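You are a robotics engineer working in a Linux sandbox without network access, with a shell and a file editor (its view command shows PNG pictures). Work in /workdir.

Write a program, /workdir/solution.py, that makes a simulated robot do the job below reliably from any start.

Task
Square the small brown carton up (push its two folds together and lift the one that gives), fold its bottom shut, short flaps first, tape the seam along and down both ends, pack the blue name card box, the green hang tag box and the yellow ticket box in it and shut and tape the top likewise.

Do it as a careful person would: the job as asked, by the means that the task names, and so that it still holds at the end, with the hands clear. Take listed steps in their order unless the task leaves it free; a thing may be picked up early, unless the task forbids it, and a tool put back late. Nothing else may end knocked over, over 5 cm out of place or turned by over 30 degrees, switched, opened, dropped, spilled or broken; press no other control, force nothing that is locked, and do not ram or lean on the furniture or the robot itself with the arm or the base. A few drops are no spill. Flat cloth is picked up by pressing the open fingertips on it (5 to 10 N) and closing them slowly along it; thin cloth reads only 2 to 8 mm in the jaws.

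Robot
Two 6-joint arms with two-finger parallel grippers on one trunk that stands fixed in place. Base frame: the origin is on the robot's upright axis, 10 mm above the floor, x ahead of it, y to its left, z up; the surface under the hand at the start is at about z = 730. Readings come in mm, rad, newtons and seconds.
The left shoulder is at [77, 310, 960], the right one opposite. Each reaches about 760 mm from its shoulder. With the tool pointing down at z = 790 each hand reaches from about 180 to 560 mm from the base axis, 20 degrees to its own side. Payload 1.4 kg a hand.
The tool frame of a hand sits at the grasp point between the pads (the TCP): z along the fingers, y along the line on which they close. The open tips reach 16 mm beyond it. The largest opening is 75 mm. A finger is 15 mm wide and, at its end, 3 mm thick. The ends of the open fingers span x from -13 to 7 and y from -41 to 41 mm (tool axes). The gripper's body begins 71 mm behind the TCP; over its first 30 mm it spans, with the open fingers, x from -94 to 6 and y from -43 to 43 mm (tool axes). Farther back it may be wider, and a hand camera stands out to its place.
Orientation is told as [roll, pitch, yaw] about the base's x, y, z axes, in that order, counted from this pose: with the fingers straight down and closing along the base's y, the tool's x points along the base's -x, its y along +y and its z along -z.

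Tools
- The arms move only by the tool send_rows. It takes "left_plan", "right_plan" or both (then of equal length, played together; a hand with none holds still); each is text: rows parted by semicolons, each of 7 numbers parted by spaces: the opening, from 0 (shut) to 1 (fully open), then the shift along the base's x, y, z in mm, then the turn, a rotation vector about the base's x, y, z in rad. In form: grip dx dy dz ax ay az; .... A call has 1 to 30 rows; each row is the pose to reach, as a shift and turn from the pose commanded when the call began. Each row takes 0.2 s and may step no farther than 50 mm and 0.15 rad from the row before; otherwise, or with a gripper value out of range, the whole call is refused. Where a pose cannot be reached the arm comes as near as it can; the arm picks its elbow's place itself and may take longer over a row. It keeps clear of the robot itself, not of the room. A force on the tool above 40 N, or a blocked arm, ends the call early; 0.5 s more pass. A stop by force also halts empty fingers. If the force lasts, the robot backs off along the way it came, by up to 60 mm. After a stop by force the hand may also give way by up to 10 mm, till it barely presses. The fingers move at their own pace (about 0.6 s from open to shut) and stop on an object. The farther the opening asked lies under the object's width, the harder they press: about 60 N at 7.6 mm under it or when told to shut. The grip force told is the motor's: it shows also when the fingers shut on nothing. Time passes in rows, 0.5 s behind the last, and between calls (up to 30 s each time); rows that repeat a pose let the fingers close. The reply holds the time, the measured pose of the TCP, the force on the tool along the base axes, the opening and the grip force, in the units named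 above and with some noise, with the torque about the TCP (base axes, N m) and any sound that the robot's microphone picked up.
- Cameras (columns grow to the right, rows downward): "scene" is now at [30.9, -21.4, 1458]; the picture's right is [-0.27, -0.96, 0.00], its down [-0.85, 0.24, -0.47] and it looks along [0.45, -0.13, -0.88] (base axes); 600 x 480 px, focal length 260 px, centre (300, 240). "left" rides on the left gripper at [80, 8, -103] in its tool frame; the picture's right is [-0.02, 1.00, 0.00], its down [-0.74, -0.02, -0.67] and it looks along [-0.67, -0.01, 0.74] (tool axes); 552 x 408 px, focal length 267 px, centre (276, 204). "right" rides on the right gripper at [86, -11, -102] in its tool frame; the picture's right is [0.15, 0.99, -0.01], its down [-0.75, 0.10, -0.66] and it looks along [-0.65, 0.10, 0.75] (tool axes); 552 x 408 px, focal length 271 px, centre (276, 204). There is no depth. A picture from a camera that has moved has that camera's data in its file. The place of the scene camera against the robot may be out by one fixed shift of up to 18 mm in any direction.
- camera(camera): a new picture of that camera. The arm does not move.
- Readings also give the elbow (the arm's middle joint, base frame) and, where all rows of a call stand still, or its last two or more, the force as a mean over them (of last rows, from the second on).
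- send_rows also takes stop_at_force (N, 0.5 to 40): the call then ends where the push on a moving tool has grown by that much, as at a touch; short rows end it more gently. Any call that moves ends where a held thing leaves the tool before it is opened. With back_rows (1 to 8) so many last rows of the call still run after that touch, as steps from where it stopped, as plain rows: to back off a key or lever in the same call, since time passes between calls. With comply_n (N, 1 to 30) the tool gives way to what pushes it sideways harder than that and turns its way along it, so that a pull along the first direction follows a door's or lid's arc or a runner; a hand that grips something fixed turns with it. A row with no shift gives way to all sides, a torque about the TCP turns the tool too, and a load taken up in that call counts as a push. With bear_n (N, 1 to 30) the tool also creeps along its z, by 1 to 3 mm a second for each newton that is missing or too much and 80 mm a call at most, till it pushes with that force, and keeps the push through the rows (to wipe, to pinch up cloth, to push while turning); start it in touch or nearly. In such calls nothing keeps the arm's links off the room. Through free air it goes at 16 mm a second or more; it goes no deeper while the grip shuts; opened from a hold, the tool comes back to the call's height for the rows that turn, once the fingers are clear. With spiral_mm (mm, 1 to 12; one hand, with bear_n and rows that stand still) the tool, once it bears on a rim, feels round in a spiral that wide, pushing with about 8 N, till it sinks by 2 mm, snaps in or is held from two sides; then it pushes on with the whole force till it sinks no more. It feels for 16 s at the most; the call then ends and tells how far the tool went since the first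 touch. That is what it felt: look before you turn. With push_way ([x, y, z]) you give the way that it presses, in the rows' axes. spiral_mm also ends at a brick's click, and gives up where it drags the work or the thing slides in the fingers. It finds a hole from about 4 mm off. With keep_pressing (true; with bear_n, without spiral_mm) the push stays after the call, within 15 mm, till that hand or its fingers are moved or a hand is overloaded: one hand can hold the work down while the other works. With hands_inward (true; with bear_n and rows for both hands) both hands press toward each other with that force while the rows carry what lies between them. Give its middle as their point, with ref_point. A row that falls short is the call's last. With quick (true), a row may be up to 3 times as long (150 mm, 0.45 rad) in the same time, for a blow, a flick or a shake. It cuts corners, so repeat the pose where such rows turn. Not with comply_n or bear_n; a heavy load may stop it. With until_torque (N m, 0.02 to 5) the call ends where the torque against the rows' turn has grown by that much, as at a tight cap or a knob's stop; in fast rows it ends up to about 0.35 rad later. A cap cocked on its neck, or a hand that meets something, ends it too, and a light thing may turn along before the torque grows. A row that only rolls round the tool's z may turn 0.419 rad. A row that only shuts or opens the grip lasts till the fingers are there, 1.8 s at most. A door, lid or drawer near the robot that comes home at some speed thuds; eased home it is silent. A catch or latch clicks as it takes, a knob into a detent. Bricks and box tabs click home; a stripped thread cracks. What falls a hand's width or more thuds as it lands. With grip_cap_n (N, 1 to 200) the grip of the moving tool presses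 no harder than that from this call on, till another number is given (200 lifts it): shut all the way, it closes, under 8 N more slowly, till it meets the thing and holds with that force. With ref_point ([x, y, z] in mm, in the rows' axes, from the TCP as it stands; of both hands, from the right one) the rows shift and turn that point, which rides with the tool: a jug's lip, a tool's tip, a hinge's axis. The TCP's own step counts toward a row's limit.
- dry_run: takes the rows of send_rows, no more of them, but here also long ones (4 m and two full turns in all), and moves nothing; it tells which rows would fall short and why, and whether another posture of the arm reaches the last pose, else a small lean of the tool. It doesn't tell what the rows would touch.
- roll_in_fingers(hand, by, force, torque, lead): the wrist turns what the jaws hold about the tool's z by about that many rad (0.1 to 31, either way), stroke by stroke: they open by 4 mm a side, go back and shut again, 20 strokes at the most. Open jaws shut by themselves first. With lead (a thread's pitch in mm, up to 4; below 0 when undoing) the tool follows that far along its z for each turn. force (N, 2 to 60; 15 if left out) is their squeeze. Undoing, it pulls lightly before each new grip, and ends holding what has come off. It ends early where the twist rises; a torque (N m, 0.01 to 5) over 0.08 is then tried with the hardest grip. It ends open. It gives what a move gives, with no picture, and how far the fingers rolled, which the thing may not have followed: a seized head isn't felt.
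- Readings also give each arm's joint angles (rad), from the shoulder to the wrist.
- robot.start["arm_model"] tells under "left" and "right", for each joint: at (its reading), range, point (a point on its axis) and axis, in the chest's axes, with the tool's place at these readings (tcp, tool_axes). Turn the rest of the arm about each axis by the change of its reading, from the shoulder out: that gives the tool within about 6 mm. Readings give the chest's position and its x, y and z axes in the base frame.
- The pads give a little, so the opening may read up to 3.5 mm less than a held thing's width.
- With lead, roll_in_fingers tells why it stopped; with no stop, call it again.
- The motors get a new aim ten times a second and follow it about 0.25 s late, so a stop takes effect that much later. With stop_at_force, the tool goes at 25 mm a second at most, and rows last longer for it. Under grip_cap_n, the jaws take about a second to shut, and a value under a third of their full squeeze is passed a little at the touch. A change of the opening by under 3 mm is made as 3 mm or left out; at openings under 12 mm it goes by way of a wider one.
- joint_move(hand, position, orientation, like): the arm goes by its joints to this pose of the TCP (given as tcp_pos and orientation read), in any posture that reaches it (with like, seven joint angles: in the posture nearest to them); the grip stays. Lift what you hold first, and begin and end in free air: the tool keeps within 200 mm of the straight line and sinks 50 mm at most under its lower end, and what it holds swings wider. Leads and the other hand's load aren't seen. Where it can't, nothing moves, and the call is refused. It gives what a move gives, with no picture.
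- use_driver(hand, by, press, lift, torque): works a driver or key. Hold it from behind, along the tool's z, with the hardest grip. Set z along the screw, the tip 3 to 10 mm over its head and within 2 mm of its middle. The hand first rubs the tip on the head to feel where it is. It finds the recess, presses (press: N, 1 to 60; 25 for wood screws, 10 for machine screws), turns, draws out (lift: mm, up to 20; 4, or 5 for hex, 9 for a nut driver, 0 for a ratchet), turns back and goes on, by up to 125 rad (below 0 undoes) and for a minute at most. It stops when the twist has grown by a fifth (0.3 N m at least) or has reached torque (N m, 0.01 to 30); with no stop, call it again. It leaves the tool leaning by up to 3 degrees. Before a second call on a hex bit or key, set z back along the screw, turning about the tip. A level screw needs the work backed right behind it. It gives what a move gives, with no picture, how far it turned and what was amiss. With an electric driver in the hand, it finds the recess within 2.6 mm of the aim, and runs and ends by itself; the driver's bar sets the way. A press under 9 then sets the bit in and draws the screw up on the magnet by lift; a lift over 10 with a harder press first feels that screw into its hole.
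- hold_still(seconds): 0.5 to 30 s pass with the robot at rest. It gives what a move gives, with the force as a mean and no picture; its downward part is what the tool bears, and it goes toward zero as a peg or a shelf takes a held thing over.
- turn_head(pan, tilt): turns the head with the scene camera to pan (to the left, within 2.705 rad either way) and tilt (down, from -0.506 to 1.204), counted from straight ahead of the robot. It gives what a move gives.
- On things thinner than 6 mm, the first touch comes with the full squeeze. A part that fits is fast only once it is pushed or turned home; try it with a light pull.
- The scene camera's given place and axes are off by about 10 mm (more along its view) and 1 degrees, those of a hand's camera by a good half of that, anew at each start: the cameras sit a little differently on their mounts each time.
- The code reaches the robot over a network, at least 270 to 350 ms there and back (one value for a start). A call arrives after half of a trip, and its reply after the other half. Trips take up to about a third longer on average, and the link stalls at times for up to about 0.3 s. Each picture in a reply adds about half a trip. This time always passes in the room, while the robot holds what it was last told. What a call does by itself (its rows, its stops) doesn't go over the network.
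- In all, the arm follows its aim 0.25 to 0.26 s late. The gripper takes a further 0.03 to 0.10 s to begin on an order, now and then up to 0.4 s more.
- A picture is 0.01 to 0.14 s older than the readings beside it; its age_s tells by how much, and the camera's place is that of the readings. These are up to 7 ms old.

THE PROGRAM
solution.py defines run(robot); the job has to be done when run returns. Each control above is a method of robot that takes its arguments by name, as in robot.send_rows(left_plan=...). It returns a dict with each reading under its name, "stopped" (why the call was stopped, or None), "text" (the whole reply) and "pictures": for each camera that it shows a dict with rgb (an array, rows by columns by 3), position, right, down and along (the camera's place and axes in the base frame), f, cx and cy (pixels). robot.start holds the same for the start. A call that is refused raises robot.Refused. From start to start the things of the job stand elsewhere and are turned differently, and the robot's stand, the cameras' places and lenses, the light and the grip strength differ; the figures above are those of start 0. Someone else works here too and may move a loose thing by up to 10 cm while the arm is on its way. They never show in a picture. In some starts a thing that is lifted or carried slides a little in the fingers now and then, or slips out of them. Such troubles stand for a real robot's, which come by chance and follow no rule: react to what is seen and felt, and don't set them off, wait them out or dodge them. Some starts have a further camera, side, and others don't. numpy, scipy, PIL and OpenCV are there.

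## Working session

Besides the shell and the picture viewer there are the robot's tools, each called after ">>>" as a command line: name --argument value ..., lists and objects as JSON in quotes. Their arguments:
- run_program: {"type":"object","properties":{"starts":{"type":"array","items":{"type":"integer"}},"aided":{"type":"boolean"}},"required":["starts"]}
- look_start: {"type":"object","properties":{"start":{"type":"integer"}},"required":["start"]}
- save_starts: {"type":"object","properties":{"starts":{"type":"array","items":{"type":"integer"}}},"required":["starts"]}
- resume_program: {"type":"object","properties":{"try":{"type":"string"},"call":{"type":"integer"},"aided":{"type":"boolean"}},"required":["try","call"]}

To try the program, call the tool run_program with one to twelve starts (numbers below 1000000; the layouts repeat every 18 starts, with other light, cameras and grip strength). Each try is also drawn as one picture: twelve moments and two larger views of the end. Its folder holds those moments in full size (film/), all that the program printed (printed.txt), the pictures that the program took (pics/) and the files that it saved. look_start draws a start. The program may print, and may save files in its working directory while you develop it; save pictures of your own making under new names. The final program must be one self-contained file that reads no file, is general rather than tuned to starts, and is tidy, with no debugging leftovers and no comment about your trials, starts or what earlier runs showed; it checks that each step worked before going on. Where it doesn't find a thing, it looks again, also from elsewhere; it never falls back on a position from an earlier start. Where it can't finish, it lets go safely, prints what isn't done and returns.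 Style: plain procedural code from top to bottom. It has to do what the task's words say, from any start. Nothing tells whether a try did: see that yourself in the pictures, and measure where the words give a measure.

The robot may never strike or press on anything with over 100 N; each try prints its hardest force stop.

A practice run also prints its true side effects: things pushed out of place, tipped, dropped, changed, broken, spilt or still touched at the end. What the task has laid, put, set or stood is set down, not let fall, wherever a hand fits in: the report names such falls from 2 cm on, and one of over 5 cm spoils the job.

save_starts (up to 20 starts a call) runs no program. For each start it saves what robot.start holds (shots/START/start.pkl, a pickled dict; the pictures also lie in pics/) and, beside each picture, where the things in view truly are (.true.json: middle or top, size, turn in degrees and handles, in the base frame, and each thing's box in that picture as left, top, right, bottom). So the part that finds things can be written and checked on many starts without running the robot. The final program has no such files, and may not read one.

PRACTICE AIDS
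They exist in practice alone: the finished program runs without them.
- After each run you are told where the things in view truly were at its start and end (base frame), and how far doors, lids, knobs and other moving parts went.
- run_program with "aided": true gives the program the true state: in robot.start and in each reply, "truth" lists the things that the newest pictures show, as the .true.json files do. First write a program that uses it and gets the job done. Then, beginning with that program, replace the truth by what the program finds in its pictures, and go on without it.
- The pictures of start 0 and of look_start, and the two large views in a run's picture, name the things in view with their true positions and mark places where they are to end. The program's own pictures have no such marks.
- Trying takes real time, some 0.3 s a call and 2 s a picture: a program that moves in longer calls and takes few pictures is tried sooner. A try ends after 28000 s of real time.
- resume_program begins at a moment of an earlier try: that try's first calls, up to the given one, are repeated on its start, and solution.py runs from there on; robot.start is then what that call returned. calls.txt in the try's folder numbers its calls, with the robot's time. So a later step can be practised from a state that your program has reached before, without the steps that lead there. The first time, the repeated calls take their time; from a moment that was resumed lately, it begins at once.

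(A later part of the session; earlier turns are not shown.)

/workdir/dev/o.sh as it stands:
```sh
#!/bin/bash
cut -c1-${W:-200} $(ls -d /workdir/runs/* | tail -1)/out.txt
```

```bash
cd /workdir && dev/o.sh
```

```text
   easiest left [2] of 28 15
   easiest right [0] of 28 14
   held [-2.13 -2.21 -1.    0.95  0.19  0.74] 0.28451882845188287 223.33231449558374
## 117 located 328.0 R[ 333 -542  766] y7 t0 bbf=0 rbf=-0
SEE [412. -74.] yaw -93.1 shear 81.6 [[0, 0, 0, 0], [0, 0, 0, 0]] share 0.61
   easiest left [2] of 28 10
   easiest right [0] of 28 18
   held [-0.71 -3.04 -0.58  0.82  0.01  0.77] 0.27346938775510204 223.96395322899377
## 127 located 363.2 R[ 333 -542  766] y7 t0 bbf=0 rbf=-0
SEE [412. -71.] yaw -90.2 shear 81.9 [[0, 0, 0, 0], [0, 0, 0, 0]] share 0.63
   easiest left [9] of 28 6
   easiest right [0] of 28 16
   held [-1.96 -2.2   0.8   1.75 -0.81  1.49] 0.5912698412698413 229.41319633762637
   held [-9.38  4.68 -6.09  3.89 -0.99 -2.01] 0.5060728744939271 228.00094797135932
   held [-2.45 -2.17 -1.03  0.21  0.23  0.77] 0.06285714285714286 219.07547454087359
## 140 located 403.9 R[ 333 -542  766] y7 t0 bbf=0 rbf=0 rtf=0
SEE [362. -79.] yaw -94.5 shear 88.1 [[0, 0, 0, 0], [0, 0, 0, 0]] share 0.64
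   easiest left [11] of 28 5
   easiest right [2] of 28 14
   held [-4.28  2.17 -2.87  1.98  0.21 -0.82] 0.4957627118644068 228.13946164914228
   held [-6.76  3.02 -4.07  1.45  0.42  0.5 ] 0.3185483870967742 227.1534171255407
## 151 located 442.5 R[ 333 -542  766] y7 t0 bbf=0 bw=91 rbf=0 rtf=0
SEE [336. -76.] yaw -92.1 shear 85.0 [[0, 0, 0, 0], [0, 0, 0, 0]] share 0.62
   easiest left [4] of 28 2
   easiest right [2] of 28 14
   held [ 1.99 -7.68  1.86 -0.09  0.32  2.12] 0.24583333333333332 214.2329832762058
## 161 located 480.5 R[ 333 -542  766] y7 t0 S[352 -51 739] y-86 t0 bbf=0 rbf=0
SEE [352. -68.] yaw -85.4 shear 80.7 [[0, 0, 0, 0], [0, 0, 0, 0]] share 0.67
   easiest left [18] of 28 -7
   easiest right [14] of 28 20
            ~~~~~~~~~~~~~~~~~^^^^^^^^^^^^^^^^^^^^
  File "solution.py", line 1329, in f
    o=getattr(s.r,n)(**k); CALLS[0]+=1; s.truth=o.get('truth',s.truth); return o
           ~~~~~~~~~~~~^^
Refused: row 26 steps farther than a row can; nothing moved

SAVED crash call 161
```

```bash
cd /workdir && ls . src dev runs && wc -l src/*.py && cat dev/b.sh dev/dbg.py
```

```text
.:
dev
pics
runs
shots
solution.py
src
start0

dev:
aik.py
b.sh
dbg.py
e1.py
e2.py
e3.py
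e4.py
e5.py
e6.py
e7.py
e8.py
e9.py
fake.py
fit1.py
fit2.py
fit3.py
fit4.py
fit5.py
kin.py
m1.png
m2.png
mont.py
mot0.py
o.sh
off.py
plot.py
s1.py
show.sh
t1.py
t2.py
t3.py
t4.py
t5.py
tops.py

runs:
002_start1
003_start2
004_start2
005_start2
006_start4
007_start4
008_start12
008_start30
009_start4
010_start4
011_start4
012_start4
013_start30
014_start30
015_start4
016_start10
017_start1
017_start10
017_start13
017_start14
017_start3
017_start5
018_start0
018_start4
019_start4
020_start4
021_start10
021_start4
022_start4
023_start4
024_start4
025_start4
026_start4

src:
a_motion.py
b_room.py
c_sight.py
d_survey.py
e_boxes.py
f_square.py
g_turn.py
h_fold.py
  275 src/a_motion.py
  208 src/b_room.py
  424 src/c_sight.py
   70 src/d_survey.py
   92 src/e_boxes.py
  147 src/f_square.py
   61 src/g_turn.py
   41 src/h_fold.py
 1318 total
#!/bin/bash
# usage: b.sh eN [state.pkl]  -> solution.py (experiment build)
cd /workdir
cat src/[a-y]_*.py dev/dbg.py > solution.py
if [ -n "$2" ]; then python3 -c "
import zlib,base64,pickle
b=open('$2','rb').read(); print('BLOB=',base64.b64encode(zlib.compress(b)))
import sys; sys.stderr.write('resume at call %d\n'%pickle.loads(b)['calls'])" >> solution.py; fi
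cat dev/$1.py >> solution.py
python3 -m py_compile solution.py && rm -rf __pycache__

# ---- debug layer (development only)
import builtins, pickle, copy
np.set_printoptions(precision=2,suppress=True,linewidth=200)
_f=open('out.txt','w'); DATA=[]; VERB=[1]; CALLS=[0]
def print(*a): builtins.print(*a,file=_f,flush=True)
class Spy:
    def __init__(s,r): s.r=r; s.start=r.start; s.Refused=r.Refused; s.truth=r.start.get('truth')
    def __getattr__(s,n):
        def f(**k):
            o=getattr(s.r,n)(**k); CALLS[0]+=1; s.truth=o.get('truth',s.truth); return o
        return f
def things():
    T=S.robot.truth; return (T['things'] if isinstance(T,dict) else T) or []
def truth(name):
    for t in things():
        if t['name']==name: return t
def pic(c): return S.robot.camera(camera=c)['pictures'][c]
def angles(tag='',*cams):
    for c in cams: pic(c)
    o=[]
    for t in things():
        n=t['name']
        if 'now' in t and 'carton' in n: o.append(''.join(w[0] for w in n.split()[3:])+'=%.0f'%t['now'])
        elif n in('small brown carton','red tape gun'): o.append('%s%s y%.0f t%.0f'%(n[0].upper(),np.array(t['centre']).astype(int),t['yaw'],t['tilt']))
        elif 'tape' in n: o.append(str(t))
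    print('##',CALLS[0],tag,S.now['time_s'],' '.join(sorted(o)))
_play=play
def play(paths,**o):
    ok=_play(paths,**o)
    ex=[l for l in S.now['text'].split('\n') if not l.startswith(('left_','right_','time_s','chest','head','left joints','right joints'))]
    if not ok or ex: print('NOTE',CALLS[0],S.now['stopped'],ex)
    for h,p in paths.items():
        g=p[-1]; m=[np.minimum(q-LOW,HIGH-q) for q in (posture(h,x)-S.arm[h].offset for x in p)]; m=np.min(m,0)
        if m.min()<0.02: print('LIMIT',CALLS[0],h,m)
        if VERB[0]: print('  ',CALLS[0],h[0],g.place.round(0),'err',(where(h,g.point)-g.place).round(1),'F',np.round(S.now[h+'_force']))
    return ok
def save(tag):
    pickle.dump({k:v for k,v in vars(S).items() if k not in('robot',)}|{'calls':CALLS[0]},open('state_%s.pkl'%tag,'wb')); print('SAVED',tag,'call',CALLS[0])
def restore(robot,blob):
    import base64,zlib
    d=pickle.loads(zlib.decompress(base64.b64decode(blob))); CALLS[0]=d.pop('calls'); vars(S).update(d); S.robot=robot
def run(robot):
    import traceback
    robot=Spy(robot)
    try:
        if 'BLOB' in globals(): restore(robot,BLOB)
        else: wake(robot)
        main(robot)
    except Exception: print(''.join(traceback.format_exc().splitlines(True)[-9:])); S.LAST=LAST; save('crash')
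_easiest=easiest
def easiest(hand,plans,*t):
    plans=list(plans); p=_easiest(hand,plans,*t); print('   easiest',hand,[i for i,x in enumerate(plans) if x is p],'of',len(plans),'%.0f'%ease(hand,p,obstacles(*t))); return p
def see(tag,**k):
    v=look('scene'); c,sh=refit_carton([v],S.carton,**k); keep_carton(c)
    print('SEE',tag,c.place[:2].round(),'yaw %.1f shear %.1f'%(c.yaw/DEG,c.shear/DEG),(c.flaps/DEG).round().tolist(),'share %.2f'%sh); angles(tag)
    im=v.rgb.astype(np.uint8); im=cv2.resize(im,None,fx=2,fy=2,interpolation=cv2.INTER_CUBIC)
    for s in panels(c):
        for p in project(v,corners(s)): cv2.circle(im,tuple(np.round(p*2+.5).astype(int)),1,(255,0,0),-1)
    x,y=(2*project(v,c.place+(S.table+100)*Z)).astype(int)
    cv2.imwrite('see_%03d_%s.png'%(CALLS[0],tag),im[max(0,y-170):y+170,max(0,x-220):x+220,::-1]); return c
def lean(s,t,u): return tool_axes(s*u*np.sin(t*DEG)-Z*np.cos(t*DEG),-cross(Z,u))

def snap(tag,v,c):
    im=cv2.resize(v.rgb.astype(np.uint8),None,fx=2,fy=2,interpolation=cv2.INTER_CUBIC)
    for s in panels(c):
        for p in project(v,corners(s)): cv2.circle(im,tuple(np.round(p*2+.5).astype(int)),1,(255,0,0),-1)
    x,y=(2*project(v,c.place+(S.table+100)*Z)).astype(int)
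    cv2.imwrite('see_%03d_%s.png'%(CALLS[0],tag),im[max(0,y-170):y+170,max(0,x-220):x+220,::-1])
_look=look; LAST={}
def look(n): LAST[n]=_look(n); return LAST[n]
_locate=locate_carton
def locate_carton(g,**k):
    try: c=_locate(g,**k)
    finally: angles('located')
    print('SEE',c.place[:2].round(),'yaw %.1f shear %.1f'%(c.yaw/DEG,c.shear/DEG),(c.flaps/DEG).round().astype(int).tolist(),'share %.2f'%refit_carton([LAST['scene']],c,(2,))[1]); snap('c',LAST['scene'],c); return c
```

```bash
cd /workdir && cat src/a_motion.py src/b_room.py
```

```text
from types import SimpleNamespace as Record

import cv2
import numpy as np
from scipy import ndimage
from scipy.optimize import least_squares
from scipy.spatial.transform import Rotation

# Lengths are in mm, angles in rad and forces in N, in the robot's base frame.
HANDS = ("left", "right")
SIDE = {"left": 1, "right": -1}
X, Y, Z = np.eye(3)
NONE = np.zeros(3)
DEG = np.pi / 180

S = Record()  # the robot, its last readings and what is known of the room


class Failed(Exception):
    """A step did not work and could not be put right."""


# ---------------------------------------------------------------- geometry

def unit(v):
    return np.asarray(v, float) / np.linalg.norm(v)


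def cross(a, b):
    return np.array([a[1] * b[2] - a[2] * b[1], a[2] * b[0] - a[0] * b[2], a[0] * b[1] - a[1] * b[0]])


def turn(vector):
    return cv2.Rodrigues(np.asarray(vector, float))[0]


def turn_vector(R):
    return Rotation.from_matrix(R).as_rotvec()


def heading(angle):
    return np.array([np.cos(angle), np.sin(angle), 0.0])


def bearing(v):
    return np.arctan2(v[1], v[0])


def wrap(angle, period=2 * np.pi):
    return (angle + period / 2) % period - period / 2


def tool_axes(along, camera_side):
    """Tool orientation with the fingers along one direction and the camera toward another."""
    z = unit(along)
    x = unit(camera_side - z * (camera_side @ z))
    return np.column_stack([x, cross(z, x), z])


# ---------------------------------------------------------------- the arms
# Joints: azimuth, shoulder, elbow, wrist pitch, wrist side lean, roll.

LOW = np.array([-2.58, -1.535, 0.30, -1.535, -1.535, -2.059])
HIGH = np.array([2.58, 2.059, 3.054, 1.535, 1.535, 2.059])
STIFFNESS = np.array([80, 80, 80, 10, 10, 10]) * 1000.0
GEAR_GIVE = np.array([0.04, 0.04, 0.04, 0.4, 0.4, 0.4]) * DEG / 1000
FRICTION = np.array([3.7, 3.7, 3.7, 7.5, 7, 6]) / 1000
LOAD_FRICTION = np.array([0, 1.2, 1.2, 1.5, 5, 0]) / 1e6
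UPPER_ARM, FOREARM, FOREARM_BEND = 264.0, np.hypot(245, 60), np.arctan2(60, 245)
TOOL_DOWN = np.diag([-1.0, 1.0, -1.0])
TIP = np.array([0.0, 0.0, 16.0])
OPEN = 75.0


def chain(hand, q):
    """TCP, tool axes, and each joint's place and axis."""
    ahead, left = heading(q[0]), heading(q[0] + np.pi / 2)
    root = np.array([60.0, 300.0 * SIDE[hand], 960.0])
    shoulder = root + 20 * ahead
    elbow = shoulder + UPPER_ARM * (np.sin(q[1]) * ahead + np.cos(q[1]) * Z)
    slope = q[1] + q[2] - FOREARM_BEND
    wrist = elbow + FOREARM * (np.sin(slope) * ahead + np.cos(slope) * Z)
    pitch = q[1] + q[2] + q[3]
    link = np.sin(pitch) * ahead + np.cos(pitch) * Z
    under = np.cos(pitch) * ahead - np.sin(pitch) * Z
    knuckle = wrist + 74 * link
    z = np.cos(q[4]) * link + np.sin(q[4]) * left
    x = np.cos(q[5]) * under + np.sin(q[5]) * cross(z, under)
    return (knuckle + 166.2 * z + 44 * x, np.column_stack([x, cross(z, x), z]),
            np.array([root, shoulder, elbow, wrist, knuckle, knuckle]), np.array([Z, left, left, left, -under, z]))


def joints_for(hand, p, R):
    """The one posture that gives this pose. Beyond reach, the elbow angle comes out below its range."""
    z = R[:, 2]
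    w = p - 166.2 * z - 44 * R[:, 0] - [60, 300 * SIDE[hand], 960]
    azimuth = bearing(w)
    ahead, left = heading(azimuth), heading(azimuth + np.pi / 2)
    pitch = wrap(np.arctan2(-z[2], z @ ahead) - 1) + 1
    r, v = w @ ahead - 20 - 74 * np.cos(pitch), w[2] + 74 * np.sin(pitch)
    d = np.clip(np.hypot(r, v), 30, UPPER_ARM + FOREARM - 0.01)
    shoulder = np.arctan2(r, v) - np.arccos((UPPER_ARM ** 2 + d * d - FOREARM ** 2) / (2 * UPPER_ARM * d))
    elbow = np.pi + FOREARM_BEND - np.arccos((UPPER_ARM ** 2 + FOREARM ** 2 - d * d) / (2 * UPPER_ARM * FOREARM))
    under = -np.sin(pitch) * ahead - np.cos(pitch) * Z
    return np.array([azimuth, shoulder, elbow - max(0, np.hypot(r, v) - d) / 100, pitch + np.pi / 2 - shoulder - elbow,
                     np.arcsin(np.clip(z @ left, -1, 1)), np.arctan2(cross(under, R[:, 0]) @ z, under @ R[:, 0])])


def joint_margin(q):
    return np.minimum(q - LOW, HIGH - q).min()


def torques(links, force, place):
    return np.einsum("ij,ij->i", links[3], np.cross(place - links[2], force))


def own_weight(links):
    p, R, at, _ = links
    masses = ((2, 14.4, (at[1] + at[2]) / 2), (3, 9.6, (at[2] + at[3]) / 2), (4, 4.6, 0.2 * at[3] + 0.8 * at[4]),
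              (6, 10.3, at[5] + 63 * R[:, 2]))
    return sum(torques(links, -weight * Z, place) * (np.arange(6) < count) for count, weight, place in masses)


def load_torques(hand, links):
    weight, place = S.arm[hand].load
    return torques(links, -weight * Z, links[0] + links[1] @ place)


def reading_error(hand, q):
    """What the true joint angles have over those that are read."""
    links = chain(hand, q)
    return S.arm[hand].offset + GEAR_GIVE * (own_weight(links) + load_torques(hand, links))


def read_pose(hand):
    return (np.array(S.now[hand + "_tcp_pos"], float),
            Rotation.from_euler("xyz", S.now[hand + "_orientation"]).as_matrix() @ TOOL_DOWN)


def read_joints(hand):
    return joints_for(hand, *read_pose(hand))


def true_pose(hand, q=None):
    q = read_joints(hand) if q is None else q
    p, R = chain(hand, q + reading_error(hand, q))[:2]
    return p + S.arm[hand].shift, R


def where(hand, point=TIP):
    p, R = true_pose(hand)
    return p + R @ point


def aim(place, R, opening=0.0, push=NONE, point=TIP):
    """A goal for a hand: its point (tool axes) at this place, pushing with this force; opening in mm."""
    return Record(place=np.array(place, float), R=R, opening=opening, push=np.array(push, float), point=point)


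def changed(goal, shift=NONE, **values):
    return Record(**{**vars(goal), "place": goal.place + shift, **values})


def posture(hand, goal):
    return joints_for(hand, goal.place - goal.R @ goal.point - S.arm[hand].shift, goal.R)


def reach_margin(hand, goals):
    return min(joint_margin(posture(hand, goal) - S.arm[hand].offset) for goal in goals)


def command_for(hand, goal):
    """The pose to command so that the soft joints come to rest at the goal and push as it says."""
    arm = S.arm[hand]
    q = posture(hand, goal)
    links = chain(hand, q)
    q = q - reading_error(hand, q)
    arm.sense = np.clip(arm.sense + (q - arm.wanted) / 0.003, -1, 1)
    arm.wanted = q
    effort = torques(links, goal.push, goal.place) - load_torques(hand, links)
    friction = FRICTION + LOAD_FRICTION * np.abs(effort - own_weight(links))
    q = q + effort / STIFFNESS + friction * arm.sense + arm.trim
    return chain(hand, np.clip(q, LOW + 0.01, HIGH - 0.01))[:2]


def play(paths, **options):
    """Sends one goal a row to each hand. Tells whether all rows were played."""
    count = max(len(path) for path in paths.values())
    for first in range(0, count, 30):
        plans, ends = {}, {}
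        for hand, path in paths.items():
            p0, R0 = S.arm[hand].command
            rows = []
            for i in range(first, min(first + 30, count)):
                goal = path[min(i, len(path) - 1)]
                p, R = command_for(hand, goal)
                rows.append(np.r_[goal.opening / OPEN, p - p0, turn_vector(R @ R0.T)])
            plans[hand + "_plan"] = ";".join(" ".join("%.5f" % v for v in row) for row in rows)
            ends[hand] = (p, R), goal
        S.now = S.robot.send_rows(**plans, **options)
        if S.now["stopped"] or "out of reach" in S.now["text"]:
            for hand, (_, goal) in ends.items():
                take_stock(hand, goal)
            return False
        for hand, (command, goal) in ends.items():
            S.arm[hand].command, S.arm[hand].goal = command, goal
    return True


def take_stock(hand, goal):
    """At the start and after a stop, the arm is commanded to where it stands."""
    arm = S.arm[hand]
    arm.command, arm.wanted, arm.sense = read_pose(hand), read_joints(hand), np.zeros(6)
    arm.goal = aim(where(hand, goal.point), true_pose(hand)[1], goal.opening, point=goal.point)


def between(hand, a, b, part, by_joints):
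    if by_joints:
        p, R = chain(hand, (1 - part) * posture(hand, a) + part * posture(hand, b))[:2]
        place = p + S.arm[hand].shift + R @ b.point
    else:
        place = (1 - part) * (a.place + a.R @ (b.point - a.point)) + part * b.place
        R = turn(part * turn_vector(b.R @ a.R.T)) @ a.R
    return aim(place, R, b.opening, (1 - part) * a.push + part * b.push, b.point)


def rows_needed(hand, a, b, step, by_joints):
    """So many rows keep each step within step mm, and its turn and change of force in proportion."""
    goals = [between(hand, a, b, part, by_joints) for part in np.linspace(0, 1, 5)]
    need = 0
    for g, h in zip(goals, goals[1:]):
        shift = max(np.linalg.norm(h.place - g.place), np.linalg.norm(h.place - g.place - (h.R - g.R) @ b.point))
        angle = np.linalg.norm(turn_vector(h.R @ g.R.T))
        wrist = np.abs((posture(hand, h) - posture(hand, g))[3:] * [250, 180, 60]).max()
        need = max(need, max(shift / step, wrist / step, angle / 0.09) + np.linalg.norm(h.push - g.push) / 2.5)
    return max(1, int(np.ceil(4 * need)))


def move(step=30, by_joints=False, options=None, **goals):
    """Moves one hand, or both in step, through a goal or a list of goals."""
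    goals = {hand: goal if isinstance(goal, list) else [goal] for hand, goal in goals.items()}
    paths = {hand: [] for hand in goals}
    last = {hand: S.arm[hand].goal for hand in goals}
    for hand in goals if by_joints else ():
        S.arm[hand].trim = np.zeros(6)
    for stage in zip(*goals.values()):
        stage = dict(zip(goals, stage))
        count = max(rows_needed(hand, last[hand], stage[hand], step, by_joints) for hand in stage)
        for hand in stage:
            paths[hand] += [between(hand, last[hand], stage[hand], (i + 1) / count, by_joints) for i in range(count)]
        last = stage
    return play(paths, **(options or {}))


def settle(*hands, within=1.5, rounds=3):
    """In free air: trims the commands till the readings agree with the goals."""
    for _ in range(rounds):
        off = [h for h in hands if np.linalg.norm(where(h, S.arm[h].goal.point) - S.arm[h].goal.place) > within]
        if not off:
            return
        for hand in off:
            arm = S.arm[hand]
            error = arm.wanted - read_joints(hand)
            arm.trim = np.clip(arm.trim + 0.6 * error, -0.04, 0.04)
            arm.sense = np.where(np.abs(error) > 0.002, 0.5 * (arm.sense + np.sign(error)), arm.sense)
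        play({hand: [S.arm[hand].goal] for hand in off})


def wake(robot):
    S.robot, S.now = robot, robot.start
    S.arm = {hand: Record(offset=np.zeros(6), shift=NONE, trim=np.zeros(6), load=(0.0, NONE), carried=[])
             for hand in HANDS}
    for hand in HANDS:
        take_stock(hand, aim(NONE, TOOL_DOWN, min(OPEN, S.now[hand + "_width"])))


# ---------------------------------------------------------------- keeping clear

# Balls (x, y, z, radius) that cover one finger, less half the opening in y, and the gripper's body.
FINGER = np.array([[0, 1, 12, 4], [-4, 3, -5, 10], [-14, 6, -30, 18], [-12, 12, -56, 20], [-45, 8, -52, 20],
                   [-78, 6, -60, 16]], float)
GRIPPER = np.array([[-16, 22, -84, 23], [-16, -22, -84, 23], [-72, 22, -84, 23], [-72, -22, -84, 23],
                    [-44, 0, -115, 32], [-44, 0, -150, 32], [-44, 0, -185, 33]], float)


def balls(hand, q, opening):
    """The arm as balls, from the two fingertips back to the shoulder."""
    p, R, at, axes = chain(hand, q)
    one = FINGER + [0, opening / 2, 0, 0]
    lens = S.camera[hand].place
    stalk = [np.r_[lens + part * ([-15, 0, -130] - lens), r] for part, r in ((0, 18), (0.3, 10), (0.55, 10), (0.8, 10))]
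    tool = np.vstack([np.stack([one, one * [1, -1, 1, 1]], 1).reshape(-1, 4), GRIPPER, stalk])
    forearm = at[2] + 60 * turn(-(np.pi / 2 - FOREARM_BEND) * axes[1]) @ unit(at[3] - at[2])
    arm = [np.r_[at[4] + 55 * axes[4], 38], np.r_[(at[3] + at[4]) / 2 + 30 * axes[4], 35], np.r_[at[2], 55],
           np.r_[forearm, 52], np.r_[at[3], 44]]
    arm += [np.r_[place, 38] for place in np.linspace(forearm, at[3], 7)[1:-1]]
    arm += [np.r_[place, 42] for place in np.linspace(at[1], at[2], 6)]
    arm += [np.r_[at[0], 58], np.r_[at[0] - 60 * Z, 55]]
    return np.vstack([np.c_[p + tool[:, :3] @ R.T, tool[:, 3]], arm]) + np.r_[S.arm[hand].shift, 0]


def block(middle, R, size):
    return Record(middle=np.asarray(middle, float), R=R, half=np.asarray(size, float) / 2)


def distances(points, solid):
    d = np.abs((points - solid.middle) @ solid.R) - solid.half
    return np.linalg.norm(np.maximum(d, 0), axis=-1) + np.minimum(d.max(-1), 0)


def gap_to(shape, solids):
    return min([(distances(shape[:, :3], solid) - shape[:, 3]).min() for solid in solids], default=1000)


def gap_between(a, b):
    return (np.linalg.norm(a[:, None, :3] - b[:, :3], axis=2) - a[:, None, 3] - b[:, 3]).min()


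def other(hand):
    return HANDS[hand == "left"]


def shape_at(hand, goal):
    return balls(hand, posture(hand, goal), goal.opening)


def clearance(hand, q, opening, solids, other_arm):
    shape = balls(hand, q, opening)
    carried = S.arm[hand].carried
    if len(carried):
        p, R = chain(hand, q)[:2]
        shape = np.vstack([np.c_[p + S.arm[hand].shift + carried[:, :3] @ R.T, carried[:, 3]], shape])
    return min((shape[:, 2] - shape[:, 3]).min() - S.table, gap_to(shape[:-8], solids), gap_between(shape, other_arm),
               gap_between(shape[:-16], shape[-8:]))


def obstacles(*but):
    trunk = [block([0, 0, 856], np.eye(3), [340, 1000, 24]), block([0, 0, 1180], np.eye(3), [110, 110, 660])]
    return trunk + [solid for name, solids in S.things.items() if name not in but for solid in solids]


def goal_at(hand, q, opening):
    p, R = chain(hand, q)[:2]
    return aim(p + S.arm[hand].shift + R @ TIP, R, opening)


def route(hand, goal, wanted=25):
    """Postures by way of which the arm swings to the goal clear of everything known."""
    a, b = posture(hand, S.arm[hand].goal), posture(hand, goal)
    solids, other_arm = obstacles(), shape_at(other(hand), S.arm[other(hand)].goal)
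    at_ends = [clearance(hand, q, goal.opening, solids, other_arm) for q in (a, b)]

    def lack(stops, worst):
        found = 0
        for q0, q1 in zip(stops, stops[1:]):
            for q in np.linspace(q0, q1, 2 + int(np.abs((q1 - q0) * [12, 12, 10, 7, 6, 5]).max()))[1:]:
                need = min(wanted, *(gap - 3 + 40 * np.abs(q - end).max() for gap, end in zip(at_ends, (a, b))))
                found = max(found, need - clearance(hand, q, goal.opening, solids, other_arm))
                if found >= worst:
                    return found
        return found

    best, least = [], lack([a, b], 1000)
    chance = np.random.default_rng(0)
    for attempt in range(150):
        if least <= 0:
            break
        raised = np.array([0, -0.25, -0.1, 0, 0, 0]) * chance.uniform(0.3, 1.8)
        vias = [np.clip(a + part * (b - a) + raised + chance.normal(0, 0.05 + attempt / 300, 6), LOW + 0.15, HIGH - 0.15)
                for part in ([0.5] if attempt % 2 == 0 else [0.15, 0.85])]
        found = lack([a, *vias, b], least)
        if found < least:
            best, least = vias, found
    if least > wanted:
        raise Failed(f"the {hand} arm finds no free way")
    return [goal_at(hand, q, goal.opening) for q in best] + [goal]


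def travel(step=36, **goals):
    """Swings the hands to their goals, one after the other."""
    for hand, goal in goals.items():
        for attempt in range(3):
            if move(step, by_joints=True, **{hand: route(hand, goal)}):
                break
        else:
            raise Failed(f"the {hand} arm is held up on its way")


def parked(hand):
    return goal_at(hand, np.array([0.75 * SIDE[hand], -0.2, 1.75, 1.2, 0, 0]), S.arm[hand].goal.opening)


def park(*hands):
    travel(**{hand: parked(hand) for hand in hands if np.linalg.norm(where(hand) - parked(hand).place) > 25})


# ---------------------------------------------------------------- cameras

def picture_axes(picture):
    u, _, v = np.linalg.svd(np.column_stack([picture["right"], picture["down"], picture["along"]]))
    return u @ v


def learn_cameras():
    """Where each hand camera is said to sit on its tool. Each camera has an error, found by calibration."""
    S.camera = {"scene": Record(error=np.zeros(6))}
    for hand in HANDS:
        picture, (p, R) = S.now["pictures"][hand], read_pose(hand)
        S.camera[hand] = Record(place=R.T @ (picture["position"] - p), axes=R.T @ picture_axes(picture),
                                error=np.zeros(6))


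def look(name):
    picture = S.robot.camera(camera=name)["pictures"][name]
    view = Record(name=name, rgb=np.asarray(picture["rgb"], np.float32), f=picture["f"],
                  centre=np.array([picture["cx"], picture["cy"]]) - 0.5,
                  told=(np.array(picture["position"], float), picture_axes(picture)),
                  joints=read_joints(name) if name in HANDS else None,
                  arms=[balls(h, read_joints(h) + S.arm[h].offset, S.now[h + "_width"]) for h in HANDS])
    return located(view)


def located(view):
    """Gives the view its camera's place and axes by the present calibration."""
    camera = S.camera[view.name]
    if view.name in HANDS:
        p, R = true_pose(view.name, view.joints)
        place, axes = p + R @ camera.place, R @ camera.axes
    else:
        place, axes = view.told
    view.place, view.axes = place + axes @ camera.error[:3], axes @ turn(camera.error[3:])
    return view


def project(view, points):
    d = (points - view.place) @ view.axes
    return view.centre + view.f * d[..., :2] / np.maximum(d[..., 2:], 1)


def sample(image, pixels):
    """Values of an image at a 2-D array of pixel positions."""
    return cv2.remap(image, np.ascontiguousarray(pixels, np.float32), None, cv2.INTER_LINEAR,
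                     borderMode=cv2.BORDER_REPLICATE)


def viewpoints(hand, target, count, distances_=(270, 340), least_slope=42 * DEG):
    """Goals, as unlike each other as may be, from which the hand's camera looks down on the target."""
    sight = unit([-0.38, 0, 0.92])
    azimuth = bearing(target - [60, 300 * SIDE[hand], 0])
    solids, other_arm = obstacles(), shape_at(other(hand), S.arm[other(hand)].goal)
    found = []
    for pitch in np.arange(25, 120, 15) * DEG:
        for lean in np.arange(-60, 61, 20) * DEG:
            for roll in np.arange(-100, 101, 25) * DEG:
                R = chain(hand, [azimuth, 0, np.pi / 2, pitch, lean, roll])[1]
                for distance in distances_ if (R @ sight)[2] < -np.sin(least_slope) else ():
                    q = posture(hand, aim(target - distance * R @ sight, R, point=S.camera[hand].place))
                    if joint_margin(q) > 0.12 and clearance(hand, q, OPEN, solids, other_arm) > 45:
                        found.append(q)
    if not found:
        return []
    found = np.array(found)
    chosen = [found[np.argmin(np.linalg.norm(found - found.mean(0), axis=1))]]
    while len(chosen) < min(count, len(found)):
        apart = np.linalg.norm((found[:, None] - chosen) * [1, 1, 1, 1, 1.3, 0.6], axis=2).min(1)
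        chosen.append(found[apart.argmax()])
    return [goal_at(hand, q, OPEN) for q in sorted(chosen, key=lambda q: q[5] + 0.5 * q[4])]



def ease(hand, goals, solids):
    """How freely the arm passes through these goals: the less of its joints' margin (degrees) and its room (mm)."""
    worst = reach_margin(hand, goals) / DEG
    for goal in goals if worst > 0 else ():
        shape = shape_at(hand, goal)
        worst = min(worst, gap_to(shape[:-8], solids), (shape[6:, 2] - shape[6:, 3]).min() - S.table)
    return worst


def easiest(hand, plans, *touched):
    """The first plan, a list of goals, that the arm follows with ease; failing that, the least cramped one."""
    solids = obstacles(*touched)
    return max(plans, key=lambda goals: min(15, ease(hand, goals, solids)))
```

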